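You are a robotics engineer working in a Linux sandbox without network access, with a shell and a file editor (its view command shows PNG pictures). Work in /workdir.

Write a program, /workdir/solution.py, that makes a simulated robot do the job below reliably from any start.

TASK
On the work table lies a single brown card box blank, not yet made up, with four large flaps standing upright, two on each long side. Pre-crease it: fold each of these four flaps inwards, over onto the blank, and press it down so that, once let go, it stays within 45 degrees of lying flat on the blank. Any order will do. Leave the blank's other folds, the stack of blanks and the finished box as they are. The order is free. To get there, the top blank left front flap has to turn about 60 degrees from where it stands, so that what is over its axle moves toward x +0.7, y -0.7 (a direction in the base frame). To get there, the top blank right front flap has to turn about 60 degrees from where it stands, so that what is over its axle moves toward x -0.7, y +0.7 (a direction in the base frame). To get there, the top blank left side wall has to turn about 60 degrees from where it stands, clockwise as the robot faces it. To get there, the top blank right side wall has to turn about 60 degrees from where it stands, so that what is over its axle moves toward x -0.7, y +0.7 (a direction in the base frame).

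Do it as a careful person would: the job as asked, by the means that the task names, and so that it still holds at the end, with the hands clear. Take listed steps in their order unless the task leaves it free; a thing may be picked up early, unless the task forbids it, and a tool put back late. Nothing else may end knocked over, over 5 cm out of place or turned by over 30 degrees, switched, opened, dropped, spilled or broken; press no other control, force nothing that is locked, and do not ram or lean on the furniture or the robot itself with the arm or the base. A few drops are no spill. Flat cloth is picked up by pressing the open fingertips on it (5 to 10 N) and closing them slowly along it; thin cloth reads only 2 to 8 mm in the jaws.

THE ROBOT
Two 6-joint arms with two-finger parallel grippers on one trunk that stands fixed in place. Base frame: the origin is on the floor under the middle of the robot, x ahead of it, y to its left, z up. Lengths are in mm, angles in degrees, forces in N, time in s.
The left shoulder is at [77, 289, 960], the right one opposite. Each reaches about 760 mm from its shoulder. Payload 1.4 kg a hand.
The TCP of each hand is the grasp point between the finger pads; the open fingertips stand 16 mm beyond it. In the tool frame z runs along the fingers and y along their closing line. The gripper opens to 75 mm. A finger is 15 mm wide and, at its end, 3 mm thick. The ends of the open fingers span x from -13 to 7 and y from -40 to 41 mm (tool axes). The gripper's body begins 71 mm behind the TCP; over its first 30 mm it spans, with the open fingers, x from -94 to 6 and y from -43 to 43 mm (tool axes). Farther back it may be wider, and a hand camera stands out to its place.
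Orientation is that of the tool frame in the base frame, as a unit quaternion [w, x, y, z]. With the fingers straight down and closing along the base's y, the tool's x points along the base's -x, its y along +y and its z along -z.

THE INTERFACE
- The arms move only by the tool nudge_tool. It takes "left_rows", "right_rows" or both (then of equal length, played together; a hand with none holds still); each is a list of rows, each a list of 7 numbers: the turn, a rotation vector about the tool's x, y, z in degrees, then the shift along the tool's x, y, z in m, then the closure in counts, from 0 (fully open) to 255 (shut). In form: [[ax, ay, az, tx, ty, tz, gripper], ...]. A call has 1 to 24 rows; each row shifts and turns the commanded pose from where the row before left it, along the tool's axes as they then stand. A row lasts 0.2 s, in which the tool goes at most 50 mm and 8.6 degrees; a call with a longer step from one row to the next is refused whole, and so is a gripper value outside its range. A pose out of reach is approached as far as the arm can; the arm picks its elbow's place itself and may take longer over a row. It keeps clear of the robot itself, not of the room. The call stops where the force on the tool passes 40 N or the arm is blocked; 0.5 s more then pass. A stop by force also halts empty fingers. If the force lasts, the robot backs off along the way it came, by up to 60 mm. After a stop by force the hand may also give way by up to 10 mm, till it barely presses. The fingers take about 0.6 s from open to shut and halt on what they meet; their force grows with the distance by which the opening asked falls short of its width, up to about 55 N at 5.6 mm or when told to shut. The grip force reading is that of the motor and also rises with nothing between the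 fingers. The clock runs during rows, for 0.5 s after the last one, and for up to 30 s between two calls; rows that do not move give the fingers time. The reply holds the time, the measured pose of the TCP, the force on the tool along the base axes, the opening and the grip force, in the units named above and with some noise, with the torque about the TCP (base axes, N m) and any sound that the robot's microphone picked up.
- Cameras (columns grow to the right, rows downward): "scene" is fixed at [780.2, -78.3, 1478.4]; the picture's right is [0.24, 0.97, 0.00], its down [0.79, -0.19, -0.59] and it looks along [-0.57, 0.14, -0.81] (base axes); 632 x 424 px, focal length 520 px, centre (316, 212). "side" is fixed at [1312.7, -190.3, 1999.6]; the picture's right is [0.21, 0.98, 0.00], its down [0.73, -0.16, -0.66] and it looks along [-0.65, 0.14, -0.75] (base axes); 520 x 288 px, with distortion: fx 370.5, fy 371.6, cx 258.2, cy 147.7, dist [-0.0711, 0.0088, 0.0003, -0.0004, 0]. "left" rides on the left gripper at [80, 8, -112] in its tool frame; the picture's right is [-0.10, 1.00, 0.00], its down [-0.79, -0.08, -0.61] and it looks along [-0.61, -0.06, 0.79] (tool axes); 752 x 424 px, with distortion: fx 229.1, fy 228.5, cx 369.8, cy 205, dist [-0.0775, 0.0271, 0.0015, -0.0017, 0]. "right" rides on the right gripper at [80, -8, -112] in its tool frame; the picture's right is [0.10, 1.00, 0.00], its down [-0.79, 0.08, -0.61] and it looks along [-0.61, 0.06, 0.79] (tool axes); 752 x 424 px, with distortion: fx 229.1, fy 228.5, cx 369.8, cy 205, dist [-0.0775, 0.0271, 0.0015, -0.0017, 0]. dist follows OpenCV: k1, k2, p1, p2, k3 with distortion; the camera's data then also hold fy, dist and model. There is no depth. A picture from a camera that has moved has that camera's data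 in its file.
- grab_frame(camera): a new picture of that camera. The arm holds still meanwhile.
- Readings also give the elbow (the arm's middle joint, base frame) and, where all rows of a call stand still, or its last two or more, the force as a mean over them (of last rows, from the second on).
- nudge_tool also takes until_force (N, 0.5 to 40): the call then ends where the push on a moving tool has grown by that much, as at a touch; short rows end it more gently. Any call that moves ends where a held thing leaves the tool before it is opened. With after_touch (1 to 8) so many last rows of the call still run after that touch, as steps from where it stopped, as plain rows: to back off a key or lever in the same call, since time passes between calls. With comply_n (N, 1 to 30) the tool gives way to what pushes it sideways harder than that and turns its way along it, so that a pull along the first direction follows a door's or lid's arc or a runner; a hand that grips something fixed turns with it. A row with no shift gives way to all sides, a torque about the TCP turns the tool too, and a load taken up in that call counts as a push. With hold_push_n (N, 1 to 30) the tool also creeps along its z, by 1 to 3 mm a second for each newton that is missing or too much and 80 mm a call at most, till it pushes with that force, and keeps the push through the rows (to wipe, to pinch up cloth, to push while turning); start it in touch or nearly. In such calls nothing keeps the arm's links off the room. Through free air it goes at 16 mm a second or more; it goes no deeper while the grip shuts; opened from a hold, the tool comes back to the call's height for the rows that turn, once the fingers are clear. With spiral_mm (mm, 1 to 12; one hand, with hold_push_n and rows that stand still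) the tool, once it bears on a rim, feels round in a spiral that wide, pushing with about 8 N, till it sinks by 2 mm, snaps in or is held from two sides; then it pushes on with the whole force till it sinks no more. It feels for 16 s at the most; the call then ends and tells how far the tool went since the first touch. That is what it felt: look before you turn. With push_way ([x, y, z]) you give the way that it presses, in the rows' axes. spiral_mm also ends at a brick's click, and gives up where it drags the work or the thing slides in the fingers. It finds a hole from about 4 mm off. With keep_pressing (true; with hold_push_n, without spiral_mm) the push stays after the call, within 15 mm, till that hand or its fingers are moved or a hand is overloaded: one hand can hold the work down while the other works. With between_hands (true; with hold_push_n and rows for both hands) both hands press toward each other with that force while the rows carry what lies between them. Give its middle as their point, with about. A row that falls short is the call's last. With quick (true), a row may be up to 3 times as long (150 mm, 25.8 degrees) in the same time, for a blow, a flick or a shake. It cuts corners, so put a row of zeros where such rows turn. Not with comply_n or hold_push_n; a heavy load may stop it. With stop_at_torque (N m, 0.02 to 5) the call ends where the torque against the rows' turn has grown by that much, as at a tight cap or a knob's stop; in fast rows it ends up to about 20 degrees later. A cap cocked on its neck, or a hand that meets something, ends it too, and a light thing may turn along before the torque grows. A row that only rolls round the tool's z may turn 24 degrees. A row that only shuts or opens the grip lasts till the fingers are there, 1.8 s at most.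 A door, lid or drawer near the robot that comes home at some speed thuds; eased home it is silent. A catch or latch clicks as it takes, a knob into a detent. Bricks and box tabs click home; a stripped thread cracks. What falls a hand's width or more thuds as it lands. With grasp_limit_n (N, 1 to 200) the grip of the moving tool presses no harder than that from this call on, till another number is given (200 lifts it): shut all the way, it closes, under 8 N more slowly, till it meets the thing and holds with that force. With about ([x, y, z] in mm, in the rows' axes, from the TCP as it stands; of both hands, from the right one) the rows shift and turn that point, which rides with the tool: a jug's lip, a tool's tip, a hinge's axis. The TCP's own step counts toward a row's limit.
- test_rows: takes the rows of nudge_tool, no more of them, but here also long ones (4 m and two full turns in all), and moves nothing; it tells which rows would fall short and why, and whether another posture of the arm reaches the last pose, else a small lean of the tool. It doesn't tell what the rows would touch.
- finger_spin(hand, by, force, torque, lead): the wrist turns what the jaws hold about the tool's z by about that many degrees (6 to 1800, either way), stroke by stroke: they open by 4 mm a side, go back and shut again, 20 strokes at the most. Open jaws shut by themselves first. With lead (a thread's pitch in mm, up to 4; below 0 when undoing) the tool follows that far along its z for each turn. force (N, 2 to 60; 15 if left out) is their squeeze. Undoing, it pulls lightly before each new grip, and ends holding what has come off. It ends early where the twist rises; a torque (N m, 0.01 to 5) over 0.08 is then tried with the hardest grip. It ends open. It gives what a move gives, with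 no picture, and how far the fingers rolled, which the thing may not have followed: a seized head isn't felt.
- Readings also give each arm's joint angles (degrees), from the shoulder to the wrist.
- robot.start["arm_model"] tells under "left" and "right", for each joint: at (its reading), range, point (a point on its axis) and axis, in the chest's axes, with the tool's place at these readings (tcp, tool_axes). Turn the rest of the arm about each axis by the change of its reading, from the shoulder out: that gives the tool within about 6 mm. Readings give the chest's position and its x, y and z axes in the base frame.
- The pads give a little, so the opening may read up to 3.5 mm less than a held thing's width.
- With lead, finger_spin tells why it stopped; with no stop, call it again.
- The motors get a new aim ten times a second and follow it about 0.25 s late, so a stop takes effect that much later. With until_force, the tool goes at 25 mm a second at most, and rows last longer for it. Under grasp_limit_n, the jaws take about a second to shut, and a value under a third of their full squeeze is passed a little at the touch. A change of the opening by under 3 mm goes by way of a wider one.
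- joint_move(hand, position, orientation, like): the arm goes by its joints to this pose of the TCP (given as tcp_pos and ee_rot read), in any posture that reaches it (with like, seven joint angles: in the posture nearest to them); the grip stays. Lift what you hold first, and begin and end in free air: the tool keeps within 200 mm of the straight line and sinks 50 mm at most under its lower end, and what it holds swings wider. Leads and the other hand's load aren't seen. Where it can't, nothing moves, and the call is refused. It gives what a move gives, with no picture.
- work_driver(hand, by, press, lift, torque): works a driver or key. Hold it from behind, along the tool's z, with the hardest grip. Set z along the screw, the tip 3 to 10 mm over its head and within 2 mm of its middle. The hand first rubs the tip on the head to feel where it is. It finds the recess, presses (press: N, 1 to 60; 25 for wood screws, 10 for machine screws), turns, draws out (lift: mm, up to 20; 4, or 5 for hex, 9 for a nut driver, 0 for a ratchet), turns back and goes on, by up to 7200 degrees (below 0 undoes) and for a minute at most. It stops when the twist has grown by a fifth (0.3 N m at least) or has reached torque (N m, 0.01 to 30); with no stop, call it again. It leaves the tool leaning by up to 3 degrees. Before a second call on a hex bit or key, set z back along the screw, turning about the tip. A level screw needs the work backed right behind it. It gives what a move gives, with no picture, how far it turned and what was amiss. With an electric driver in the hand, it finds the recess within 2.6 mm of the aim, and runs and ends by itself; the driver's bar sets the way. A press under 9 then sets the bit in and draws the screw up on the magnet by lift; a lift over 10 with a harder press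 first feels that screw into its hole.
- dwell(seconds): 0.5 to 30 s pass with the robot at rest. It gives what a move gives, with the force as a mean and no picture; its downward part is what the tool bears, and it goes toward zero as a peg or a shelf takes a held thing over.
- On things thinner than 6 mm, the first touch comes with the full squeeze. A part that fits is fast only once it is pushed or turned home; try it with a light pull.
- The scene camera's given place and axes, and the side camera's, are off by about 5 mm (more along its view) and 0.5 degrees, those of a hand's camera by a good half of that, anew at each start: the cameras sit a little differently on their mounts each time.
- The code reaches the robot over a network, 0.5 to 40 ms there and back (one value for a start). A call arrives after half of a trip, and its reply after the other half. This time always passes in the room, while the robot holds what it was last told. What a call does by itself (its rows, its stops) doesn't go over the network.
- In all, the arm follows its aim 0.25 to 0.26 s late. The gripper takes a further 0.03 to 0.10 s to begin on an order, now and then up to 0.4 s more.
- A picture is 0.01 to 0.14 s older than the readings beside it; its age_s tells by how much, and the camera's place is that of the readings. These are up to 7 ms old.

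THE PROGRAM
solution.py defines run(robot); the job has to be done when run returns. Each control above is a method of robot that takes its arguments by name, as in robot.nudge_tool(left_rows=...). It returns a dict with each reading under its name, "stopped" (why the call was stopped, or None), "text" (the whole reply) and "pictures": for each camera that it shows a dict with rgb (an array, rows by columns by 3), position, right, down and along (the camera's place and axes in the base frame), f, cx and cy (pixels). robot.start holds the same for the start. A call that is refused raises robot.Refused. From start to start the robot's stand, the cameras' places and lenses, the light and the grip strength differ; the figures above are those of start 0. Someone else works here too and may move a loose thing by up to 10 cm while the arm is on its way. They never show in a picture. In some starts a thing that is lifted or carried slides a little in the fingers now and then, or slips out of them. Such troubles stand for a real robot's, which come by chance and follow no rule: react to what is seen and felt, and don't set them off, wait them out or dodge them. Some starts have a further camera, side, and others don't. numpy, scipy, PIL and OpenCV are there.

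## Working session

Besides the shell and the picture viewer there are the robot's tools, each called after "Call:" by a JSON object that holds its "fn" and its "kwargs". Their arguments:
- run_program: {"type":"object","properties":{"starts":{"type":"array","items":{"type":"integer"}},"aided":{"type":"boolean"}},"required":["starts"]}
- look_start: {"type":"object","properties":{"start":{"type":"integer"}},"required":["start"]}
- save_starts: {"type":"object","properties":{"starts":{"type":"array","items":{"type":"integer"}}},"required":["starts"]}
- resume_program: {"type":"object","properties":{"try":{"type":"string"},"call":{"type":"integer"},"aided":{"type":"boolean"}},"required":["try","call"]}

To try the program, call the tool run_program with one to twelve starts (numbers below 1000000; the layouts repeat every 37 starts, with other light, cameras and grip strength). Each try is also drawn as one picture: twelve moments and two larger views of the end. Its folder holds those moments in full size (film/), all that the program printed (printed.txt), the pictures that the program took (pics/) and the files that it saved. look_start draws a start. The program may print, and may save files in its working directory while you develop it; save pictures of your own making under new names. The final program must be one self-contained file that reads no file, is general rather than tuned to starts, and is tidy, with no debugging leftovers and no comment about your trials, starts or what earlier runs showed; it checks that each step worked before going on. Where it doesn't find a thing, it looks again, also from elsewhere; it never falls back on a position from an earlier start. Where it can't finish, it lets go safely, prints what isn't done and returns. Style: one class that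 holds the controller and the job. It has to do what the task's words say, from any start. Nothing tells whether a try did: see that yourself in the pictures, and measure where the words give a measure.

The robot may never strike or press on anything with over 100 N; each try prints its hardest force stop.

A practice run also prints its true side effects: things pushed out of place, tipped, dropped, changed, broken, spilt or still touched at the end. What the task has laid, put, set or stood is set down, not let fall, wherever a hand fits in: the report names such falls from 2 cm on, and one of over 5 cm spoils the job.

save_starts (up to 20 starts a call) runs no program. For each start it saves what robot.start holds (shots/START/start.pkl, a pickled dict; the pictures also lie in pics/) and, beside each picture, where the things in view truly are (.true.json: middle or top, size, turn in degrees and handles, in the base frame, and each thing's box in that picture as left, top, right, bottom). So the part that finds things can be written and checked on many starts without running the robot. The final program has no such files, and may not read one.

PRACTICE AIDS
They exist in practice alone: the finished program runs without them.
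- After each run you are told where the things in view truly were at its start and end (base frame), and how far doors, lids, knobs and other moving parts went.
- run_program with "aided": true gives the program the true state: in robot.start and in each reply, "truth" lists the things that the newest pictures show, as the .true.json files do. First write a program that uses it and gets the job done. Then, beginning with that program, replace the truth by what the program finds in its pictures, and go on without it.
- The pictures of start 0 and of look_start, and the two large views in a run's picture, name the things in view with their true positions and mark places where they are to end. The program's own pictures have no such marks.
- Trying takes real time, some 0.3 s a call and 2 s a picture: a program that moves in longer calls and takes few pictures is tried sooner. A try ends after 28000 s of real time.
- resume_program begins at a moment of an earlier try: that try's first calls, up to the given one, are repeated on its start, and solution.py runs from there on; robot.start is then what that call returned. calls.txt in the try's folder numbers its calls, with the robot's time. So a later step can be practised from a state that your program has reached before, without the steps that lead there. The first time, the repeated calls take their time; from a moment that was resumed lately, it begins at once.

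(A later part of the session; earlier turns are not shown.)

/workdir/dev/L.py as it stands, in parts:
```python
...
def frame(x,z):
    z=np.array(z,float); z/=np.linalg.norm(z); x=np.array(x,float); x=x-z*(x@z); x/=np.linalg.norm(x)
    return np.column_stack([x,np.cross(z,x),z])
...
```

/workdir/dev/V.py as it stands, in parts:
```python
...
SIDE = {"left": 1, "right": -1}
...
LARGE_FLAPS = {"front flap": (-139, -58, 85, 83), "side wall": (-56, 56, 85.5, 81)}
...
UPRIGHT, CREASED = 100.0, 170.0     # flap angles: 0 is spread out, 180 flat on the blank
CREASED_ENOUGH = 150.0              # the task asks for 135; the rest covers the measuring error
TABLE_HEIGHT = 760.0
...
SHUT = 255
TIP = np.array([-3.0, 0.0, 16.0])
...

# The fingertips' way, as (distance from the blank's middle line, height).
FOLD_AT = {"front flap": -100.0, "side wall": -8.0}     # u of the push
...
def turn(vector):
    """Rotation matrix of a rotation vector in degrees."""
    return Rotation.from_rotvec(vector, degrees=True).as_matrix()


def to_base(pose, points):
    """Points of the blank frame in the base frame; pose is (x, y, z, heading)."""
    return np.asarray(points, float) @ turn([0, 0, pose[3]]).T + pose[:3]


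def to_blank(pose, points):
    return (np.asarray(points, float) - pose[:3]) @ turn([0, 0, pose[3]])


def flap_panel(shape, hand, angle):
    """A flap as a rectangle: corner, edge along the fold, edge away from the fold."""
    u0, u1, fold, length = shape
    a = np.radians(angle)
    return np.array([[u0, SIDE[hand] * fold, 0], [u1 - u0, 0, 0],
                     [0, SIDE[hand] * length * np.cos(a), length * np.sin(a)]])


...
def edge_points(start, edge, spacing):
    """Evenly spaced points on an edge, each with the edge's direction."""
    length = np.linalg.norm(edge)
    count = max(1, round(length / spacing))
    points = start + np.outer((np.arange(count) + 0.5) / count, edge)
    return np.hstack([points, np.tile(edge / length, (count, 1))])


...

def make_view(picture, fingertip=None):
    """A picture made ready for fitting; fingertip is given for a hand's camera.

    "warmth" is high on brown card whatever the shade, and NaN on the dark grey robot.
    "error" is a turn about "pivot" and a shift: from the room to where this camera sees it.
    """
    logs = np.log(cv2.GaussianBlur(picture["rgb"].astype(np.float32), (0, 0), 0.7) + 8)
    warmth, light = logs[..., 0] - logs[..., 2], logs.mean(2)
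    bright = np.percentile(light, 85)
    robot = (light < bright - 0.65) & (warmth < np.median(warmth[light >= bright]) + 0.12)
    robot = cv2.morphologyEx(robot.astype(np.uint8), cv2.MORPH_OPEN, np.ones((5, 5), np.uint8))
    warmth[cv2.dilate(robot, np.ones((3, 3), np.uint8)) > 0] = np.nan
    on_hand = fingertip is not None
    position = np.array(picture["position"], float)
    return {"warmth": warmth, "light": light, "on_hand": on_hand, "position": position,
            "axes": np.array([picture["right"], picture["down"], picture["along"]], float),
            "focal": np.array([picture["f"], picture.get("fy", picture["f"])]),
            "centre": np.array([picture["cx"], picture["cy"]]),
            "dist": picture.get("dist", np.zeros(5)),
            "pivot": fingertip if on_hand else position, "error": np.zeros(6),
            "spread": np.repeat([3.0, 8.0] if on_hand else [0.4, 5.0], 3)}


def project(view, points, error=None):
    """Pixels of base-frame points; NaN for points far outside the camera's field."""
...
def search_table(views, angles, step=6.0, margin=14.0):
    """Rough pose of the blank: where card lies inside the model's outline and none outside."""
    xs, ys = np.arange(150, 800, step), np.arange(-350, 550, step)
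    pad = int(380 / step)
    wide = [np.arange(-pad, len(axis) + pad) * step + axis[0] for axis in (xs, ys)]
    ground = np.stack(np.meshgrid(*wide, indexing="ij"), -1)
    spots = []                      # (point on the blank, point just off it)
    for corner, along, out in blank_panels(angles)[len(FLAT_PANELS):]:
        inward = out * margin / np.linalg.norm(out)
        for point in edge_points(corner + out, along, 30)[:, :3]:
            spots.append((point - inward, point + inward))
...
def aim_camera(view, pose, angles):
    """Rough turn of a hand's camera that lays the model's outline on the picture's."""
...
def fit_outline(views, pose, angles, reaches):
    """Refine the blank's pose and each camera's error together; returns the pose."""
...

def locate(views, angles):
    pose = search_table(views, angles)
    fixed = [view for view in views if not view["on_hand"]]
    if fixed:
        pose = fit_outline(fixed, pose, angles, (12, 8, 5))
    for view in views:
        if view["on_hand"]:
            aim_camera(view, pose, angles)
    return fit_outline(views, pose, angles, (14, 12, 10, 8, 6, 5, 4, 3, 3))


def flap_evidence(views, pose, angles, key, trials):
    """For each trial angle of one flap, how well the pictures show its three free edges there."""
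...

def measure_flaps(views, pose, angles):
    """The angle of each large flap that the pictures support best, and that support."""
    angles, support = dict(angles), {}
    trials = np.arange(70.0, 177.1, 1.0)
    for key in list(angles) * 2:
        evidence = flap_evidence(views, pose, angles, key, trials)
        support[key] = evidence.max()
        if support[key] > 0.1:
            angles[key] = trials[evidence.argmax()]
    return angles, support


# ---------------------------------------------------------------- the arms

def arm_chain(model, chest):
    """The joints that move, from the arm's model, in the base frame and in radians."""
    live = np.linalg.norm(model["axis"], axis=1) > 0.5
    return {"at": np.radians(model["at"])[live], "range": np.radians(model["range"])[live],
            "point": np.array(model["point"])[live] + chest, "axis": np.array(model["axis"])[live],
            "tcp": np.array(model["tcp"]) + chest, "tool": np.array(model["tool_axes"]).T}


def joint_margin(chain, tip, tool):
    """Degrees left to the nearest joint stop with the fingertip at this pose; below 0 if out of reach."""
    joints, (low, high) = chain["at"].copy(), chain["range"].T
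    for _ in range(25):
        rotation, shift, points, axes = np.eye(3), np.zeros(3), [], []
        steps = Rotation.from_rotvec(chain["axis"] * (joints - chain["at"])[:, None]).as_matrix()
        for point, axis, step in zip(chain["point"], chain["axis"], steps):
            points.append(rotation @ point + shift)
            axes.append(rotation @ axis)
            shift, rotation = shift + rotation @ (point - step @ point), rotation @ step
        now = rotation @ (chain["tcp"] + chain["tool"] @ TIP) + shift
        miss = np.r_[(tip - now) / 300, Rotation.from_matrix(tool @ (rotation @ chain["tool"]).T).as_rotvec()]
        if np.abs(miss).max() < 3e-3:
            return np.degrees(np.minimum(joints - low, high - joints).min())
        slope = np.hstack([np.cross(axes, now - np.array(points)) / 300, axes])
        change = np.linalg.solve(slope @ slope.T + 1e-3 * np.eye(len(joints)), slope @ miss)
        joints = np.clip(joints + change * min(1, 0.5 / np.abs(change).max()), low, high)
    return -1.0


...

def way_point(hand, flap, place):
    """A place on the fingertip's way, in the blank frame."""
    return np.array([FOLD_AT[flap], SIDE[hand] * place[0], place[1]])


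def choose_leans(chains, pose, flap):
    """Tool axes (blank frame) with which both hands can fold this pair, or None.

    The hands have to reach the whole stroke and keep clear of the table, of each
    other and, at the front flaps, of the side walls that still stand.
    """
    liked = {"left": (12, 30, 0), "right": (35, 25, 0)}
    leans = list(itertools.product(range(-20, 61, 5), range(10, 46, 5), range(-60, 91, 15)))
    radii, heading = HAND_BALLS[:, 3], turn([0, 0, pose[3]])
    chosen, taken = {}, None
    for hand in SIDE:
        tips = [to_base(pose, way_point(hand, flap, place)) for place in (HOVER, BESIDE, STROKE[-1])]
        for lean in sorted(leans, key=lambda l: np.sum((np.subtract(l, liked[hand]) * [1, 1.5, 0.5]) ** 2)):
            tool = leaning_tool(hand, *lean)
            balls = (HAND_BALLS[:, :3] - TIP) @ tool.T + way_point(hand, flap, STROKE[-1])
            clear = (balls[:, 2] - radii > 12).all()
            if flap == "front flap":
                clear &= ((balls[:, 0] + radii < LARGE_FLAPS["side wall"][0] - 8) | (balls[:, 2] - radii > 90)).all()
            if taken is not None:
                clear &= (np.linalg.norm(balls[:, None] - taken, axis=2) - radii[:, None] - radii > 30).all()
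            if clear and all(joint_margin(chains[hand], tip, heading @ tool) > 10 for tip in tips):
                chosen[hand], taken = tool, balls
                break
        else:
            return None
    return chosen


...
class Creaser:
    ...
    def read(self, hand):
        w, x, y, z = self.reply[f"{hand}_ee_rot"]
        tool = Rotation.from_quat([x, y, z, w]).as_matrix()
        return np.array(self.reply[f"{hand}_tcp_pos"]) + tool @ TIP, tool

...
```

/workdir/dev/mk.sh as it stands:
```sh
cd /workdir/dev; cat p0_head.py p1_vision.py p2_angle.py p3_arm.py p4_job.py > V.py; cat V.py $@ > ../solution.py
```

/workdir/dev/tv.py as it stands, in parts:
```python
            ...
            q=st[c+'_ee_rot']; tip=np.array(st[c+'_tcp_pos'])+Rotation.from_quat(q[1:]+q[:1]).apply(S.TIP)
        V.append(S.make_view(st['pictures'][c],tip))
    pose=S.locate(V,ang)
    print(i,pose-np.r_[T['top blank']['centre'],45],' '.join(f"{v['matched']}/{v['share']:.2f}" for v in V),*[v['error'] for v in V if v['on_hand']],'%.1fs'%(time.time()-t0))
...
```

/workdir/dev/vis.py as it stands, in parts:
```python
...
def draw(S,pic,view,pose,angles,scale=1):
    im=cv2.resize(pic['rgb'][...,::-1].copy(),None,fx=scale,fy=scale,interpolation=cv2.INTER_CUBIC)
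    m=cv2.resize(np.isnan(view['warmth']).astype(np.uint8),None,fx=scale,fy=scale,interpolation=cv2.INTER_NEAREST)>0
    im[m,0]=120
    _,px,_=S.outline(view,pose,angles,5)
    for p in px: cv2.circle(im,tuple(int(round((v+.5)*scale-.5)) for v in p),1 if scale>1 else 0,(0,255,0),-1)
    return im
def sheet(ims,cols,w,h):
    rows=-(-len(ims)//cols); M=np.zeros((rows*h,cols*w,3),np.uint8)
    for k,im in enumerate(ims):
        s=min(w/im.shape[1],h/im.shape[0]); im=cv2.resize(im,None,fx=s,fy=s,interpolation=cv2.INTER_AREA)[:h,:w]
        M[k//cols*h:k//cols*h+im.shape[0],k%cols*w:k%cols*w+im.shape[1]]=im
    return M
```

Call:
{"fn": "run_program", "kwargs": {"starts": [0], "aided": true}}

```text
start 0: the program ran to its end; ended at 7 s after 16 calls; force stops 0; side effects: none; picture: runs/007_start0/film.png
truly, at the start (base frame, mm): top blank left front flap middle [392.0, 35.0, 801.0], turned to 99.8 degrees (shut 90.0, open 0.0); top blank right front flap middle [502.0, -75.0, 801.0], turned to 99.8 degrees (shut 90.0, open 0.0); top blank left side wall middle [460.0, 105.0, 800.0], turned to 99.9 degrees (shut 90.0, open 0.0); top blank right side wall middle [572.0, -6.0, 800.0], turned to 99.9 degrees (shut 90.0, open 0.0); top blank front wall middle [447.0, -20.0, 760.0], turned to 0.0 degrees (shut 90.0, open 0.0); top blank left back flap middle [516.0, 189.0, 770.0], turned to 35.9 degrees (shut 90.0, open 0.0); top blank middle [516.0, 49.0, 760.0], turned -45.0 degrees; top blank back wall middle [586.0, 119.0, 760.0], turned to -0.0 degrees (shut 90.0, open 0.0); top blank left lid flap middle [585.0, 261.0, 770.0], turned to 37.8 degrees (shut 90.0, open 0.0); top blank right back flap middle [656.0, 49.0, 769.0], turned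 to 28.9 degrees (shut 90.0, open 0.0); top blank lid middle [656.0, 190.0, 760.0], turned to -0.0 degrees (shut 90.0, open 0.0); top blank left lip tab middle [640.0, 315.0, 770.0], turned to 36.2 degrees (shut 90.0, open 0.0)
truly, at the end (base frame, mm): top blank left front flap middle [392.0, 35.0, 801.0], turned to 99.8 degrees (shut 90.0, open 0.0); top blank right front flap middle [502.0, -75.0, 801.0], turned to 99.8 degrees (shut 90.0, open 0.0); top blank left side wall middle [460.0, 105.0, 800.0], turned to 99.9 degrees (shut 90.0, open 0.0); top blank right side wall middle [572.0, -6.0, 800.0], turned to 99.9 degrees (shut 90.0, open 0.0); top blank right back flap middle [656.0, 49.0, 769.0], turned to 28.9 degrees (shut 90.0, open 0.0); kraft box lid lip middle [774.0, 1.0, 824.0], turned to 79.0 degrees (shut 90.0, open 0.0); top blank middle [516.0, 49.0, 760.0], turned -45.0 degrees; kraft box front wall middle [780.0, 0.0, 801.0], turned to 90.3 degrees (shut 90.0, open 0.0); top blank front wall middle [447.0, -20.0, 760.0], turned to 0.0 degrees (shut 90.0, open 0.0); top blank back wall middle [586.0, 119.0, 760.0], turned to -0.0 degrees (shut 90.0, open 0.0); kraft box right lid flap middle [823.0, -99.0, 827.0], turned to 77.0 degrees (shut 90.0, open 0.0); kraft box lid middle [834.0, -7.0, 843.0], turned to 90.6 degrees (shut 90.0, open 0.0); top blank right lid flap middle [729.0, 117.0, 768.0], turned to 27.9 degrees (shut 90.0, open 0.0); top blank lid middle [656.0, 190.0, 760.0], turned to -0.0 degrees (shut 90.0, open 0.0); kraft box left lid flap middle [847.0, 85.0, 827.0], turned to 77.0 degrees (shut 90.0, open 0.0); top blank left back flap middle [516.0, 189.0, 770.0], turned to 35.9 degrees (shut 90.0, open 0.0)
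truly, parts that move: top blank left front flap turns from 90 (shut) to 0 (open) degrees: 99.8 at the start, 99.8 to 99.8 on the way, 99.8 at the end; top blank right front flap turns from 90 (shut) to 0 (open) degrees: 99.8 at the start, 99.8 to 99.8 on the way, 99.8 at the end; top blank left side wall turns from 90 (shut) to 0 (open) degrees: 99.9 at the start, 99.9 to 99.9 on the way, 99.9 at the end; top blank right side wall turns from 90 (shut) to 0 (open) degrees: 99.9 at the start, 99.9 to 99.9 on the way, 99.9 at the end; top blank front wall turns from 90 (shut) to 0 (open) degrees: 0 at the start, 0 to 0 on the way, 0 at the end; top blank left back flap turns from 90 (shut) to 0 (open) degrees: 35.9 at the start, 35.9 to 35.9 on the way, 35.9 at the end; top blank back wall turns from 90 (shut) to 0 (open) degrees: -0 at the start, -0 to -0 on the way, -0 at the end; top blank left lid flap turns from 90 (shut) to 0 (open) degrees: 37.8 at the start, 37.8 to 37.8 on the way, 37.8 at the end
```

```bash
cd /workdir; grep -v '^$' runs/007_start0/printed.txt | grep -v blank | sed 's/  */ /g; s/\[ /[/g'
```

```text
[12, 60, 60, 45, 51, 50] [532.3 -65.8 838.3] every row is in reach ['stopped', 'text', 'every row is in reach', 'truth', 'pictures']
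[12, 60, 50, 45, 51, 50] [571.5 -57.5 887.7] every row is in reach 
[12, 60, 45, 45, 51, 50] [587.8 -54. 914.8] every row is in reach 
[12, 60, 40, 45, 51, 50] [601.7 -51.1 943.3] every row is in reach 
[12, 60, 35, 45, 51, 50] [613.1 -48.6 972.9] every row is in reach 
[12, 60, 25, 45, 51, 50] [628.3 -45.4 1034.5] every row is in reach 
[12, 70, 50, 30, 60, 50] [610.2 -68.2 791.4] every row is in reach 
[12, 70, 45, 30, 60, 50] [631.1 -63.7 820.2] every row is in reach 
[12, 70, 40, 30, 60, 50] [649.5 -59.8 850.6] every row is in reach 
[12, 70, 30, 30, 60, 50] [678.1 -53.8 915.9] every row is in reach 
go t=2.2 r at [-65.8 -94.4 107.4] err [-0.9 1.4 3.2] rot [0.4 -0.3 -0.4] F [-4.7 3.9 1.6] 
[12.2, 56.3, 0.0, 60.3, 45.4, 51.5, 49.8]
go t=3.3 r at [-43.6 -108.5 112.1] err [-0.1 1.2 3.9] rot [0.2 -0.2 -0.2] F [-1.3 2.5 0. ] 
[12.2, 60.5, 0.0, 51.9, 45.5, 51.3, 50.0] []
go t=4.2 r at [-31.4 -116. 115.2] err [-0.2 1.7 4.3] rot [0.2 -0.1 -0.2] F [-6.7 5.3 0.5] 
[12.2, 62.8, 0.0, 47.2, 45.4, 51.3, 50.0] []
go t=5.3 r at [-19.2 -123.1 117.4] err [0.6 2. 3.6] rot [0.2 -0. -0.2] F [1.8 -1.2 0.2] 
[12.2, 65.7, 0.0, 41.6, 45.6, 51.2, 50.0] []
go t=6.3 r at [-9.3 -130.7 120.4] err [-0.1 1.3 3.6] rot [0. -0. -0.2] F [-9.6 7.6 0.2] 
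[12.1, 68.0, 0.0, 37.2, 45.3, 51.1, 50.0] []
go t=7.2 r at [-0.5 -136.7 123.9] err [-1. 1.6 3.9] rot [0.1 0. 0. ] F [-6.7 5.2 -0.2] 
[12.1, 70.1, 0.0, 32.8, 45.2, 51.2, 50.0] []
```

```bash
cd /workdir/dev; python3 - <<'E'
s=open('p0_head.py').read()
s=s[:s.index("# The fingertips' way")]+'''# The left fingertip's way in the blank frame; the right one mirrors it.
HOVER = (-100, 115, 140)
PUSH_AT = {"front flap": -100, "side wall": -20}                        # u
BESIDE, LIFTED, HOLDING = (110, 55), (58, 50), (40, -12)                # (v, z)
STROKE = [(80, 55), (64, 49), (50, 37), (42, 22), (40, 8), (40, -2)]    # (v, z)
PRESS_FORCE = 5.0                   # N

# Other places for the left hand to look from: fingertip in the base frame, forward lean.
LOOKOUTS = [((320, 300, 990), 15), ((390, 150, 1000), 25)]
ROUNDS = 8

'''
open('p0_head.py','w').write(s)

s=open('p1_vision.py').read()
s=s.replace("np.arange(-350, 550, step)","np.arange(-500, 500, step)")
s=s[:s.index("def locate(")]+'''def locate(views, angles):
    """The blank's pose and the views that bear it out; none of them if it was not found."""
    pose = search_table(views, angles)
    pose = fit_outline([view for view in views if not view["on_hand"]], pose, angles, (12, 8, 5))
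    for view in views:
        if view["on_hand"]:
            aim_camera(view, pose, angles)
    pose = fit_outline(views, pose, angles, (14, 12, 10, 8, 6, 5, 4))
    good = [view for view in views if view["matched"] > 30 and view["share"] > 0.6]
    return fit_outline(good, pose, angles, (4, 3, 3)), good
'''
open('p1_vision.py','w').write(s)

s=open('p2_angle.py').read()
s=s[:s.index("def measure_flaps")]+'''def measure_flaps(views, pose, angles):
    """The angles of those large flaps that the pictures show clearly."""
    trials = np.arange(40.0, 177.5, 1.5)
    measured = {}
    for key in list(angles) * 2:
        evidence = flap_evidence(views, pose, angles | measured, key, trials)
        best = trials[evidence.argmax()]
        rival = evidence[np.abs(trials - best) > 20].max()
        measured.pop(key, None)
        if evidence.max() > 0.25 and rival < 0.7 * evidence.max():
            measured[key] = best
    return measured
'''
open('p2_angle.py','w').write(s)

s=open('p3_arm.py').read()
s=s.replace('''"""Degrees left to the nearest joint stop with the fingertip at this pose; below 0 if out of reach."""''','''"""Degrees left to a joint's stop or a stretched elbow at this fingertip pose; below 0 if out of reach."""''')
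s=s.replace('''            return np.degrees(np.minimum(joints - low, high - joints).min())
''','''            upper, fore = points[2] - points[1], points[3] - points[2]
            bend = np.degrees(np.arctan2(np.linalg.norm(np.cross(upper, fore)), upper @ fore))
            return min(np.degrees(np.minimum(joints - low, high - joints).min()), bend - 15)
''')
s=s.replace('''def way_point(hand, flap, place):
    """A place on the fingertip's way, in the blank frame."""
    return np.array([FOLD_AT[flap], SIDE[hand] * place[0], place[1]])
''','''def mirrored(hand, place):
    """A place given for the left hand, for this hand."""
    return np.multiply(place, [1.0, SIDE[hand], 1.0])
''')
s=s.replace('''        tips = [to_base(pose, way_point(hand, flap, place)) for place in (HOVER, BESIDE, STROKE[-1])]
''','''        places = [mirrored(hand, place) for place in ((PUSH_AT[flap], *BESIDE), HOVER, (PUSH_AT[flap], *HOLDING))]
        tips = to_base(pose, places)
''')
s=s.replace("+ way_point(hand, flap, STROKE[-1])","+ mirrored(hand, (PUSH_AT[flap], *STROKE[-1]))")
open('p3_arm.py','w').write(s)
E
cat > p4_job.py <<'E'


# ---------------------------------------------------------------- controller and job

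class Creaser:
    """Moves both hands together and creases the flaps pair by pair.

    A goal maps each hand to (fingertip, tool axes) in the base frame, as its arm reads them.
    """

    def __init__(self, robot):
        self.robot = robot
        self.readings = robot.start
        chest = np.array(robot.start["chest position"])
        self.chains = {hand: arm_chain(robot.start["arm_model"][hand], chest) for hand in SIDE}
        self.home = self.hands()
        self.aim = self.hands()                                 # the goal last commanded
        self.offset = {hand: np.zeros(3) for hand in SIDE}      # fingertip as read, less its true place
        self.pose = None
        self.angles = {(hand, flap): UPRIGHT for flap in LARGE_FLAPS for hand in SIDE}
        self.seen = set()                                       # flaps measured since they were last pushed

    # ---- moving

    def hands(self):
        """Both hands as the arms read them."""
        result = {}
        for hand in SIDE:
            w, x, y, z = self.readings[f"{hand}_ee_rot"]
            tool = Rotation.from_quat([x, y, z, w]).as_matrix()
            result[hand] = (np.array(self.readings[f"{hand}_tcp_pos"]) + tool @ TIP, tool)
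        return result

    def near(self, goal, slack):
        """Whether the fingertips are within slack of a goal, and the tools turned as in it."""
        return all(np.linalg.norm(tip - goal[hand][0]) < slack
                   and Rotation.from_matrix(tool.T @ goal[hand][1]).magnitude() < np.radians(10)
                   for hand, (tip, tool) in self.hands().items())

    def move(self, goals, step, slack=25):
        """Go straight from goal to goal, step mm a row; whether the hands arrived."""
        rows = {hand: [] for hand in SIDE}
        for goal in goals:
            ways = {hand: goal[hand][0] - self.aim[hand][0] for hand in SIDE}
            spins = {hand: Rotation.from_matrix(self.aim[hand][1].T @ goal[hand][1]).as_rotvec(degrees=True)
                     for hand in SIDE}
            count = 1 + int(max(max(np.linalg.norm(ways[hand]) / step, np.linalg.norm(spins[hand]) / 5)
                                for hand in SIDE))
            for hand in SIDE:
                tool, spin = self.aim[hand][1], spins[hand] / count
                for _ in range(count):
                    shift = tool.T @ ways[hand] / count + TIP - turn(spin) @ TIP
                    rows[hand].append([*spin.tolist(), *(shift / 1000).tolist(), SHUT])
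                    tool = tool @ turn(spin)
            self.aim = goal
        for first in range(0, len(rows["left"]), 24):
            self.readings = self.robot.nudge_tool(left_rows=rows["left"][first:first + 24],
                                                  right_rows=rows["right"][first:first + 24])
            if self.readings["stopped"] or "short by" in self.readings["text"]:
                break
        else:
            if self.near(self.aim, slack):
                return True
        self.aim = self.hands()
        return False

    def travel(self, goal):
        """Go through free air to a goal, by the joints if the straight way fails."""
        if self.move([goal], 18, 18) or self.move([goal], 10, 18):
            return True
        for hand, (tip, tool) in goal.items():
            x, y, z, w = Rotation.from_matrix(tool).as_quat().tolist()
            try:
                self.readings = self.robot.joint_move(hand=hand, position=(tip - tool @ TIP).tolist(),
                                                      orientation=[w, x, y, z])
            except self.robot.Refused:
                continue
        self.aim = self.hands()
        return self.near(goal, 18)

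    def rise(self):
        """Lift the hands straight up until they are above the flaps."""
        height = TABLE_HEIGHT + HOVER[2] - 25
        for _ in range(2):
            goal = {hand: (np.r_[tip[:2], max(tip[2], height)], tool) for hand, (tip, tool) in self.aim.items()}
            if all(tip[2] > height - 10 for tip, _ in self.hands().values()) or self.move([goal], 10):
                return True
        return False

    def over_blank(self, leans, left, right=None):
        """The goal for places in the blank frame; the right hand's is mirrored, and is the left's if not given."""
        places = {"left": left, "right": left if right is None else right}
        return {hand: (to_base(self.pose, mirrored(hand, places[hand])) + self.offset[hand],
                       turn([0, 0, self.pose[3]]) @ leans[hand]) for hand in SIDE}

    # ---- looking

    def look(self, pictures=None):
        """Find the blank, the fingertips' offsets and the flaps' angles; whether the blank was found."""
        if pictures is None:
            pictures = {camera: self.robot.grab_frame(camera=camera)["pictures"][camera]
                        for camera in self.robot.start["pictures"]}
        hands = self.hands()
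        views = [make_view(camera, picture, hands[camera][0] if camera in SIDE else None)
                 for camera, picture in pictures.items()]
        pose, good = locate(views, self.angles)
        if sum(view["matched"] for view in good if view["share"] > 0.8) < 80:
            return False
        self.pose = pose
        self.offset.update({view["camera"]: view["error"][3:] for view in good if view["on_hand"]})
        measured = measure_flaps(good, pose, self.angles)
        self.angles.update(measured)
        self.seen.update(measured)
        return True

    def survey(self, pictures=None):
        """Look, from other places too if need be, till all flaps are seen; whether the blank was found."""
        found = self.look(pictures)
        lookouts = [{hand: (mirrored(hand, place), turn([0, 180 - lean, 0])) for hand in SIDE}
                    for place, lean in LOOKOUTS]
        for goal in lookouts:
            if found and len(self.seen) == len(self.angles):
                break
            self.travel(goal)
            found = self.look()
        return found

    # ---- the job

    def creased(self, hand, flap):
        return (hand, flap) in self.seen and self.angles[hand, flap] >= CREASED_ENOUGH

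    def undone(self):
        return [key for key in self.angles if not self.creased(*key)]

    def press(self):
        """Push both fingertips down till each bears on its flap; whether they do."""
        pushing = set(SIDE)
        for _ in range(5):
            before = self.hands()
            goal = {hand: (tip - [0, 0, 5 * (hand in pushing)], tool) for hand, (tip, tool) in self.aim.items()}
            if not self.move([goal, goal], 6, 50):
                return False
            pushing = {hand for hand in pushing if before[hand][0][2] - self.hands()[hand][0][2] > 2.5
                       or self.readings[f"{hand}_contact_force"][2] < PRESS_FORCE}
            if not pushing:
                return True
        return False

    def crease(self, flap):
        """Fold and press one pair of opposite flaps; what went wrong, or None."""
        leans = choose_leans(self.chains, self.pose, flap)
        if leans is None:
            return "the blank lies out of reach"
        if not self.near(self.over_blank(leans, HOVER), 18):
            if not self.travel(self.over_blank(leans, HOVER)):
                return "the hands did not get over the blank"
            if not self.look() or not self.near(self.over_blank(leans, HOVER), 30):
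                return "the blank is no longer under the hands"

        # A hand whose flap is down already holds the blank there while the other one folds.
        u, ways = PUSH_AT[flap], []
        for hand in SIDE:
            if self.creased(hand, flap):
                way = [LIFTED] + [HOLDING] * (1 + len(STROKE))
            else:
                outward = max(0, LARGE_FLAPS[flap][3] * np.cos(np.radians(self.angles[hand, flap])))
                way = [(BESIDE[0] + outward, BESIDE[1] + 45), (BESIDE[0] + outward, BESIDE[1])] + STROKE
            ways.append([(u, v, z) for v, z in way])
        above, beside, *stroke = zip(*ways)

        if not self.move([self.over_blank(leans, *above), self.over_blank(leans, *beside)], 12, 30):
            return "the hands did not get down beside the flaps"
        if not self.look() or not self.near(self.over_blank(leans, *beside), 25):
            return "the flaps are no longer between the hands"
        folded = self.move([self.over_blank(leans, *places) for places in stroke], 8, 30)
        pressed = folded and self.press()
        for hand in SIDE:
            self.angles[hand, flap] = CREASED if folded else self.angles[hand, flap]
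            self.seen.discard((hand, flap))
        if not folded:
            return "the fold was stopped"
        if not self.move([self.over_blank(leans, (u, *LIFTED)), self.over_blank(leans, HOVER)], 12):
            return "the hands did not get back up"
        return None if pressed else "the fingertips did not feel the flaps under them"

    def run(self):
        found = self.survey(self.robot.start["pictures"])
        for _ in range(ROUNDS):
            if not found or not self.undone():
                break
            flap = self.undone()[0][1]
            trouble = self.crease(flap)
            if trouble:
                print(f"{flap}s: {trouble}")
            found = self.rise() and self.survey()
        if not (self.rise() and self.travel(self.home)):
            print("The hands did not get back to their first place.")
        self.report(found)

    def report(self, found):
        if not found:
            print("The blank could not be found in the pictures.")
        for (hand, flap), angle in self.angles.items():
            if self.creased(hand, flap):
                print(f"Done: the {hand} {flap} stays {180 - angle:.0f} degrees off flat.")
            elif (hand, flap) in self.seen:
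                print(f"NOT done: the {hand} {flap} stands {180 - angle:.0f} degrees off flat.")
            else:
                print(f"NOT confirmed: the {hand} {flap} could not be measured.")


def run(robot):
    Creaser(robot).run()
E
sed -i 's/^def make_view(picture, fingertip=None):/def make_view(camera, picture, fingertip):/; s/return {"warmth": warmth, "light": light, "on_hand"/return {"camera": camera, "warmth": warmth, "light": light, "on_hand"/' p1_vision.py
sed -i "s/S.make_view(st/S.make_view(c,st/; s/pose=S.locate/pose,_=S.locate/" tv.py
cat > p9_log.py <<'E'


import pickle as _pk, time as _tm
np.set_printoptions(precision=0, suppress=True, linewidth=200)
_N=['left front flap','right front flap','left side wall','right side wall']
_loc=locate; _LV=[]
def locate(views,angles):
    _LV[:]=views; return _loc(views,angles)
class Logged(Creaser):
    T={}; n=0
    def truth(s,rep=None):
        for t in (rep or s.readings).get('truth') or []: s.T[t['name']]=t
        b=s.T.get('top blank')
        return (np.r_[b['centre'],b['yaw']+90],np.array([s.T.get('top blank '+n,{}).get('now',np.nan) for n in _N])) if b else None
    def move(s,goals,*a,**k):
        ok=super().move(goals,*a,**k); H=s.hands()
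        if not ok: print('MOVE TROUBLE',s.readings['stopped'],[l for l in s.readings['text'].split('\n') if 'row' in l])
        if s.pose is not None:
            print(' mv %.0f'%s.readings['t'],*[f"{h[0]} {to_blank(s.pose,H[h][0]-s.offset[h])} lag {np.linalg.norm(H[h][0]-goals[-1][h][0]):.0f} Fz {s.readings[h+'_contact_force'][2]:.0f}" for h in SIDE],*(s.truth() or []))
        return ok
    def look(s,pictures=None):
        before=dict(s.angles)
        if pictures is None:
            pictures={}
            for c in s.robot.start['pictures']:
                rep=s.robot.grab_frame(camera=c); pictures[c]=rep['pictures'][c]; s.truth(rep); s.readings.pop('truth',None)
        tr=s.truth()
        enc={c:{**p,'rgb':cv2.imencode('.png',p['rgb'])[1]} for c,p in pictures.items()}
        _pk.dump(dict(pics=enc,tips={h:s.hands()[h][0] for h in SIDE},before=before,truth=tr),open(f'look{s.n:02d}.pkl','wb')); s.n+=1
        ok=super().look(pictures)
        print('LOOK',s.n-1,ok,s.pose,*[f"{v['camera'][:2]} {v.get('matched')}/{v.get('share',0):.2f}" for v in _LV],*s.offset.values(),np.array(list(s.angles.values())),len(s.seen),'| true',*(tr or []))
        return ok
def run(robot):
    try: Logged(robot).run()
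    finally: print('\n'*3000)
E
sh mk.sh p9_log.py; export OMP_NUM_THREADS=1
cat > tr.py <<'E'
import V as S, pickle, numpy as np, time, sys
st=pickle.load(open('../shots/2/start.pkl','rb'))
ch={h:S.arm_chain(st['arm_model'][h],np.array([0,0,960.])) for h in S.SIDE}
print([round(S.joint_margin(ch[h],S.mirrored(h,p),S.turn([0,180-l,0]))) for p,l in S.LOOKOUTS for h in S.SIDE], S.turn([0,165,0]).round(2)[:,2])
def d(t,h):
    if t is None: return '   --    '
    z=t[h][:,2]; x=t[h][:,0]
    return '%2.0f,%2.0f,%3.0f'%(np.degrees(np.arctan2(z[0],-z[2])),abs(np.degrees(np.arctan2(z[1],-z[2]))),np.degrees(np.arctan2(-(x[0]-x[2]*z[0]/z[2]),x[1]-x[2]*z[1]/z[2])))
for x in (445,480,516,560,600):
    o=[d(S.choose_leans(ch,np.array([x,y,760,45.]),'side wall'),'right') for y in (-50,0,50,85,120,170)]
    print(x,'  '.join(o),flush=True)
E
python3 tr.py; python3 tv.py left,right "[3]"
```

```text
[21, 21, 28, 28] [ 0.26  0.   -0.97]
445 40,25, 15  40,25, 15  40,25, 15  40,25, 15  40,25, 15  40,25, 15
480 40,25, 15  40,25, 15  40,25, 15  40,25, 15  40,25, 15  40,25, 15
516 40,25, 15  40,25, 15  40,25, 15  40,25, 15  40,25, 15  45,25, 15
560 45,20, 15  45,20, 15  45,20, 15  50,25, 15  50,25, 15  55,25, 15
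600 50,15, 15  50,15, 15  55,20, 15  55,15, 15  55,10, 15     --    
3 [ 2.6 -4.9  0.1 -1.3] 118/0.91 113/0.98 [ 0.8 -0.6 -0.4 -1.6 -0.8  0.3] [-0.1  1.9 -0.9  1.6  0.8 -0.3] 2.7s
```

Call:
{"fn": "run_program", "kwargs": {"starts": [0,4], "aided": true}}

```text
start 0: the program ran to its end; ended at 68 s after 43 calls; force stops 0; side effects: none; picture: runs/008_start0/film.png
truly, at the start (base frame, mm): top blank left front flap middle [392.0, 35.0, 801.0], turned to 99.8 degrees (shut 90.0, open 0.0); top blank right front flap middle [502.0, -75.0, 801.0], turned to 99.8 degrees (shut 90.0, open 0.0); top blank left side wall middle [460.0, 105.0, 800.0], turned to 99.9 degrees (shut 90.0, open 0.0); top blank right side wall middle [572.0, -6.0, 800.0], turned to 99.9 degrees (shut 90.0, open 0.0); top blank front wall middle [447.0, -20.0, 760.0], turned to 0.0 degrees (shut 90.0, open 0.0); top blank left back flap middle [516.0, 189.0, 770.0], turned to 35.9 degrees (shut 90.0, open 0.0); top blank middle [516.0, 49.0, 760.0], turned -45.0 degrees; top blank back wall middle [586.0, 119.0, 760.0], turned to -0.0 degrees (shut 90.0, open 0.0); top blank left lid flap middle [585.0, 261.0, 770.0], turned to 37.8 degrees (shut 90.0, open 0.0); top blank right back flap middle [656.0, 49.0, 769.0], turned to 28.9 degrees (shut 90.0, open 0.0); top blank lid middle [656.0, 190.0, 760.0], turned to -0.0 degrees (shut 90.0, open 0.0); top blank left lip tab middle [640.0, 315.0, 770.0], turned to 36.2 degrees (shut 90.0, open 0.0)
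truly, at the end (base frame, mm): top blank left front flap middle [408.0, 17.0, 768.0], turned to 169.4 degrees (shut 90.0, open 0.0); top blank right front flap middle [467.0, -48.0, 768.0], turned to 169.4 degrees (shut 90.0, open 0.0); top blank left side wall middle [480.0, 84.0, 768.0], turned to 169.4 degrees (shut 90.0, open 0.0); top blank right side wall middle [542.0, 16.0, 768.0], turned to 169.4 degrees (shut 90.0, open 0.0); top blank front wall middle [438.0, -16.0, 760.0], turned to 0.0 degrees (shut 90.0, open 0.0); top blank left back flap middle [518.0, 189.0, 770.0], turned to 36.1 degrees (shut 90.0, open 0.0); top blank middle [511.0, 50.0, 760.0], turned -48.0 degrees; top blank back wall middle [584.0, 116.0, 760.0], turned to -0.0 degrees (shut 90.0, open 0.0); top blank left lid flap middle [590.0, 258.0, 770.0], turned to 37.9 degrees (shut 90.0, open 0.0); top blank right back flap middle [650.0, 43.0, 769.0], turned to 28.9 degrees (shut 90.0, open 0.0); top blank lid middle [658.0, 183.0, 760.0], turned to -0.0 degrees (shut 90.0, open 0.0); top blank left lip tab middle [647.0, 309.0, 770.0], turned to 36.1 degrees (shut 90.0, open 0.0)
truly, parts that move: top blank left front flap turns from 90 (shut) to 0 (open) degrees: 99.8 at the start, 99.8 to 176 on the way, 169.4 at the end; top blank right front flap turns from 90 (shut) to 0 (open) degrees: 99.8 at the start, 99.8 to 176 on the way, 169.4 at the end; top blank left side wall turns from 90 (shut) to 0 (open) degrees: 99.9 at the start, 99.9 to 176 on the way, 169.4 at the end; top blank right side wall turns from 90 (shut) to 0 (open) degrees: 99.9 at the start, 99.9 to 176 on the way, 169.4 at the end; top blank front wall turns from 90 (shut) to 0 (open) degrees: 0 at the start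, 0 to 0.1 on the way, 0 at the end; top blank left back flap turns from 90 (shut) to 0 (open) degrees: 35.9 at the start, 35.9 to 36.1 on the way, 36.1 at the end; top blank back wall turns from 90 (shut) to 0 (open) degrees: -0 at the start, -0 to -0 on the way, -0 at the end; top blank left lid flap turns from 90 (shut) to 0 (open) degrees: 37.8 at the start, 37.8 to 37.9 on the way, 37.9 at the end

start 4: the program ran to its end; ended at 54 s after 31 calls; force stops 0; side effects: none; picture: runs/008_start4/film.png
truly, at the start (base frame, mm): top blank left front flap middle [321.0, 106.0, 801.0], turned to 99.8 degrees (shut 90.0, open 0.0); top blank right front flap middle [431.0, -4.0, 801.0], turned to 99.8 degrees (shut 90.0, open 0.0); top blank left side wall middle [390.0, 176.0, 800.0], turned to 99.9 degrees (shut 90.0, open 0.0); top blank right side wall middle [501.0, 64.0, 800.0], turned to 99.9 degrees (shut 90.0, open 0.0); top blank left back flap middle [446.0, 260.0, 770.0], turned to 35.9 degrees (shut 90.0, open 0.0); top blank back wall middle [515.0, 190.0, 760.0], turned to -0.0 degrees (shut 90.0, open 0.0); top blank left lid flap middle [514.0, 332.0, 770.0], turned to 37.8 degrees (shut 90.0, open 0.0); top blank middle [445.0, 120.0, 760.0], turned -45.0 degrees; top blank lid middle [586.0, 261.0, 760.0], turned to -0.0 degrees (shut 90.0, open 0.0); top blank front wall middle [376.0, 51.0, 760.0], turned to 0.0 degrees (shut 90.0, open 0.0); top blank left lip tab middle [569.0, 386.0, 770.0], turned to 36.2 degrees (shut 90.0, open 0.0); top blank right back flap middle [586.0, 120.0, 769.0], turned to 28.9 degrees (shut 90.0, open 0.0); top blank lid lip middle [639.0, 314.0, 760.0], turned to 0.0 degrees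 (shut 90.0, open 0.0); top blank right lid flap middle [658.0, 188.0, 768.0], turned to 27.9 degrees (shut 90.0, open 0.0); top blank right lip tab middle [711.0, 244.0, 769.0], turned to 30.9 degrees (shut 90.0, open 0.0); kraft box lid lip middle [703.0, 72.0, 824.0], turned to 79.0 degrees (shut 90.0, open 0.0)
truly, at the end (base frame, mm): top blank left front flap middle [336.0, 88.0, 768.0], turned to 169.4 degrees (shut 90.0, open 0.0); top blank right front flap middle [396.0, 24.0, 768.0], turned to 169.4 degrees (shut 90.0, open 0.0); top blank left side wall middle [407.0, 156.0, 768.0], turned to 169.2 degrees (shut 90.0, open 0.0); top blank right side wall middle [470.0, 88.0, 768.0], turned to 169.6 degrees (shut 90.0, open 0.0); top blank left back flap middle [445.0, 262.0, 770.0], turned to 36.1 degrees (shut 90.0, open 0.0); top blank back wall middle [511.0, 189.0, 760.0], turned to -0.0 degrees (shut 90.0, open 0.0); top blank middle [439.0, 122.0, 760.0], turned -47.0 degrees; top blank left lid flap middle [516.0, 331.0, 770.0], turned to 37.9 degrees (shut 90.0, open 0.0); top blank lid middle [585.0, 256.0, 760.0], turned to -0.0 degrees (shut 90.0, open 0.0); top blank front wall middle [366.0, 56.0, 760.0], turned to 0.0 degrees (shut 90.0, open 0.0); top blank right back flap middle [579.0, 116.0, 769.0], turned to 28.9 degrees (shut 90.0, open 0.0); top blank left lip tab middle [573.0, 382.0, 770.0], turned to 36.1 degrees (shut 90.0, open 0.0); top blank lid lip middle [641.0, 308.0, 760.0], turned to 0.0 degrees (shut 90.0, open 0.0); top blank right lid flap middle [654.0, 181.0, 768.0], turned to 27.8 degrees (shut 90.0, open 0.0); top blank right lip tab middle [709.0, 234.0, 769.0], turned to 30.9 degrees (shut 90.0, open 0.0);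 kraft box lid lip middle [703.0, 72.0, 824.0], turned to 79.0 degrees (shut 90.0, open 0.0)
truly, parts that move: top blank left front flap turns from 90 (shut) to 0 (open) degrees: 99.8 at the start, 99.8 to 176 on the way, 169.4 at the end; top blank right front flap turns from 90 (shut) to 0 (open) degrees: 99.8 at the start, 99.8 to 176 on the way, 169.4 at the end; top blank left side wall turns from 90 (shut) to 0 (open) degrees: 99.9 at the start, 99.9 to 176 on the way, 169.2 at the end; top blank right side wall turns from 90 (shut) to 0 (open) degrees: 99.9 at the start, 99.9 to 176 on the way, 169.6 at the end; top blank left back flap turns from 90 (shut) to 0 (open) degrees: 35.9 at the start, 35.9 to 36.1 on the way, 36.1 at the end; top blank back wall turns from 90 (shut) to 0 (open) degrees: -0 at the start, -0 to -0 on the way, -0 at the end; top blank left lid flap turns from 90 (shut) to 0 (open) degrees: 37.8 at the start, 37.8 to 37.9 on the way, 37.9 at the end; top blank lid turns from 90 (shut) to 0 (open) degrees: -0 at the start, -0 to -0 on the way, -0 at the end
```

```bash
cd /workdir; for i in 0 4; do grep -v '^$' runs/008_start$i/printed.txt | sed 's/  */ /g; s/\[ /[/g; s/\. / /g; s/\.\]/]/g'; done
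```

```text
LOOK 0 True [512 52 760 45] sc 117/0.98 ri 96/0.97 le 112/1.00 si 167/0.96 [1 -5 2] [4 -1 -3] [100 100 98 100] 3 | true [516 49 760 45] [100 100 100 100]
 mv 8 l [42 316 228] lag 1 Fz 1 r [-385 -111 234] lag 3 Fz 0 [516 49 760 45] [100 100 100 100]
LOOK 1 True [514 52 759 45] sc 117/0.99 ri 176/0.99 le 117/0.98 si 166/0.96 [3 -6 -0] [5 -0 -3] [100 100 98 98] 4 | true [516 49 760 45] [100 100 100 100]
 mv 17 l [-99 119 141] lag 4 Fz 0 r [-103 -116 142] lag 4 Fz 1 [516 49 760 45] [100 100 100 100]
LOOK 2 True [512 54 759 45] sc 117/1.02 ri 107/0.96 le 115/0.94 si 166/0.96 [-1 -4 -0] [6 1 -2] [102 100 100 100] 4 | true [516 49 760 45] [100 100 100 100]
 mv 23 l [-100 109 60] lag 6 Fz 3 r [-99 -113 62] lag 8 Fz 2 [516 49 760 45] [100 100 100 100]
LOOK 3 True [512 55 760 45] sc 114/0.99 ri 108/0.94 le 105/0.82 si 160/0.96 [-2 -4 -1] [6 -0 -1] [100 100 100 100] 4 | true [516 49 760 45] [100 100 100 100]
 mv 30 l [-99 38 7] lag 9 Fz 4 r [-99 -42 5] lag 7 Fz 2 [516 51 760 45] [176 174 100 100]
 mv 31 l [-98 38 7] lag 14 Fz 7 r [-98 -42 3] lag 11 Fz 4 [517 51 760 45] [176 176 100 100]
 mv 32 l [-98 38 7] lag 14 Fz 6 r [-96 -42 3] lag 16 Fz 6 [517 51 760 45] [176 176 100 100]
 mv 36 l [-99 113 138] lag 3 Fz -1 r [-102 -113 131] lag 9 Fz -2 [515 50 760 44] [169 170 100 100]
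LOOK 4 True [511 55 760 44] sc 115/1.01 ri 110/0.96 le 144/0.96 si 164/0.94 [-1 -3 -0] [7 -1 -1] [169 169 100 100] 4 | true [515 50 760 44] [169 170 100 100]
 mv 42 l [-21 109 60] lag 6 Fz 3 r [-20 -111 64] lag 9 Fz 2 [515 50 760 44] [169 170 100 100]
LOOK 5 True [511 55 760 44] sc 111/1.01 ri 88/0.98 le 130/0.90 si 146/0.94 [-1 -2 -1] [6 -0 -1] [169 170 100 100] 4 | true [515 50 760 44] [169 170 100 100]
 mv 48 l [-19 39 7] lag 9 Fz 5 r [-18 -42 6] lag 9 Fz 2 [513 53 760 43] [169 169 176 175]
 mv 49 l [-18 36 7] lag 15 Fz 7 r [-16 -43 5] lag 13 Fz 2 [516 52 760 43] [169 169 176 176]
 mv 50 l [-18 36 7] lag 15 Fz 5 r [-16 -43 5] lag 18 Fz 4 [516 52 760 43] [169 169 176 176]
 mv 51 l [-18 36 7] lag 15 Fz 6 r [-14 -42 5] lag 23 Fz 6 [516 52 760 44] [169 169 176 176]
 mv 55 l [-100 113 140] lag 2 Fz -0 r [-99 -113 130] lag 10 Fz -1 [511 50 760 42] [169 169 169 169]
LOOK 6 True [507 55 761 42] sc 107/0.99 ri 116/0.98 le 138/0.99 si 151/0.94 [-2 -3 -0] [6 -2 -1] [169 172 169 170] 3 | true [511 50 760 42] [169 169 169 169]
 mv 62 l [25 308 229] lag 4 Fz -1 r [-377 -133 230] lag 3 Fz 2 [511 50 760 42] [169 169 169 169]
LOOK 7 True [507 54 761 42] sc 113/0.99 ri 149/1.00 le 121/1.00 si 153/0.94 [3 -6 3] [3 0 -3] [170 174 169 169] 4 | true [511 50 760 42] [169 169 169 169]
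 mv 68 l [-100 179 217] lag 2 Fz -3 r [-267 -66 146] lag 4 Fz -0 [511 50 760 42] [169 169 169 169]
Done: the left front flap stays 10 degrees off flat.
Done: the right front flap stays 6 degrees off flat.
Done: the left side wall stays 11 degrees off flat.
Done: the right side wall stays 11 degrees off flat.
LOOK 0 True [444 118 756 45] sc 120/1.00 ri 101/1.00 le 108/1.00 si 169/0.97 [7 -1 1] [0 9 2] [100 100 98 72] 4 | true [445 120 760 45] [100 100 100 100]
 mv 8 l [-99 116 141] lag 1 Fz 1 r [-99 -115 146] lag 6 Fz 2 [445 120 760 45] [100 100 100 100]
LOOK 1 True [442 114 760 45] sc 132/1.04 ri 85/0.80 le 125/0.87 si 180/0.97 [4 -13 13] [2 13 2] [102 100 98 72] 4 | true [445 120 760 45] [100 100 100 100]
 mv 15 l [-101 107 58] lag 4 Fz 1 r [-99 -111 59] lag 4 Fz 1 [445 120 760 45] [100 100 100 100]
LOOK 2 True [440 116 762 45] sc 128/1.02 ri 79/0.78 le 106/0.84 si 177/0.98 [-0 -10 18] [3 13 1] [102 100 100 72] 4 | true [445 120 760 45] [100 100 100 100]
 mv 24 l [-100 38 2] lag 4 Fz 2 r [-95 -41 10] lag 13 Fz 5 [442 124 760 44] [175 176 100 100]
 mv 24 l [-100 38 1] lag 8 Fz 6 r [-93 -40 10] lag 18 Fz 6 [442 124 760 44] [176 176 100 100]
 mv 28 l [-100 117 134] lag 6 Fz -3 r [-102 -114 130] lag 11 Fz -3 [442 123 760 44] [169 170 100 100]
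LOOK 3 True [438 117 761 44] sc 148/1.00 ri 92/0.82 le 150/0.88 si 181/0.98 [5 -14 13] [2 12 4] [169 169 100 72] 4 | true [442 123 760 44] [169 170 100 100]
 mv 34 l [-19 109 60] lag 5 Fz 2 r [-18 -137 62] lag 7 Fz 3 [442 123 760 44] [169 170 100 100]
LOOK 4 True [438 120 762 44] sc 146/1.01 ri 74/0.80 le 128/0.86 si 180/0.97 [7 -9 12] [1 12 5] [169 169 100 72] 4 | true [442 123 760 44] [169 170 100 100]
 mv 41 l [-20 39 6] lag 8 Fz 6 r [-16 -41 10] lag 12 Fz 4 [441 124 760 43] [169 169 176 176]
 mv 42 l [-20 39 6] lag 13 Fz 10 r [-14 -40 10] lag 18 Fz 4 [442 124 760 43] [169 169 176 176]
 mv 43 l [-20 39 6] lag 13 Fz 11 r [-12 -40 10] lag 23 Fz 5 [442 124 760 43] [169 169 176 176]
 mv 47 l [-102 113 139] lag 3 Fz -0 r [-98 -114 134] lag 7 Fz -1 [439 122 760 43] [169 169 169 170]
LOOK 5 True [435 115 761 43] sc 109/1.02 ri 120/0.99 le 152/0.98 si 149/0.96 [3 -13 13] [1 13 4] [169 169 169 169] 4 | true [439 122 760 43] [169 169 169 170]
 mv 54 l [70 123 134] lag 3 Fz -2 r [-236 -88 169] lag 5 Fz 0 [439 122 760 43] [169 169 169 170]
Done: the left front flap stays 11 degrees off flat.
Done: the right front flap stays 11 degrees off flat.
Done: the left side wall stays 11 degrees off flat.
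Done: the right side wall stays 11 degrees off flat.
```

```bash
cd /workdir/dev; cat > tl.py <<'E'
import sys,pickle,numpy as np,cv2
import V as S, vis
np.set_printoptions(precision=2,suppress=True,linewidth=220)
KEYS=[('left','front flap'),('right','front flap'),('left','side wall'),('right','side wall')]
def load(f,cams=None):
    d=pickle.load(open(f,'rb'))
    pics={c:{**p,'rgb':cv2.imdecode(p['rgb'],1)} for c,p in d['pics'].items() if cams is None or c in cams}
    return d,pics,[S.make_view(c,p,d['tips'].get(c)) for c,p in pics.items()]
if __name__=='__main__':
    d,pics,V=load(sys.argv[1]); ang=dict(zip(KEYS,d['truth'][1])) if d['truth'] else d['before']
    pose,good=S.locate(V,ang)
    print(pose,[(v['camera'],v['matched'],round(v['share'],2)) for v in V])
    ims=[]
    for v in V:
        im=vis.draw(S,pics[v['camera']],v,pose,ang,2)
        if len(sys.argv)>2:
            k=KEYS[int(sys.argv[2])]; c,a,o=S.flap_panel(S.LARGE_FLAPS[k[1]],k[0],float(sys.argv[3]))
            P=np.vstack([S.edge_points(c+o,a,4),S.edge_points(c,o,4),S.edge_points(c+a,o,4)])[:,:3]
            for p in S.project(v,S.to_base(pose,P)):
                if np.isfinite(p).all(): cv2.circle(im,tuple(int(2*x+.5) for x in p),1,(0,0,255),-1)
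        ims.append(im)
    cv2.imwrite('a.png',vis.sheet(ims,2,752,424))
E
python3 tl.py ../runs/008_start4/look01.pkl 3 72
```

```text
[442.31 113.48 760.78  44.95] [('scene', 112, np.float64(1.04)), ('right', 108, np.float64(0.96)), ('left', 135, np.float64(0.94)), ('side', 169, np.float64(0.97))]
```

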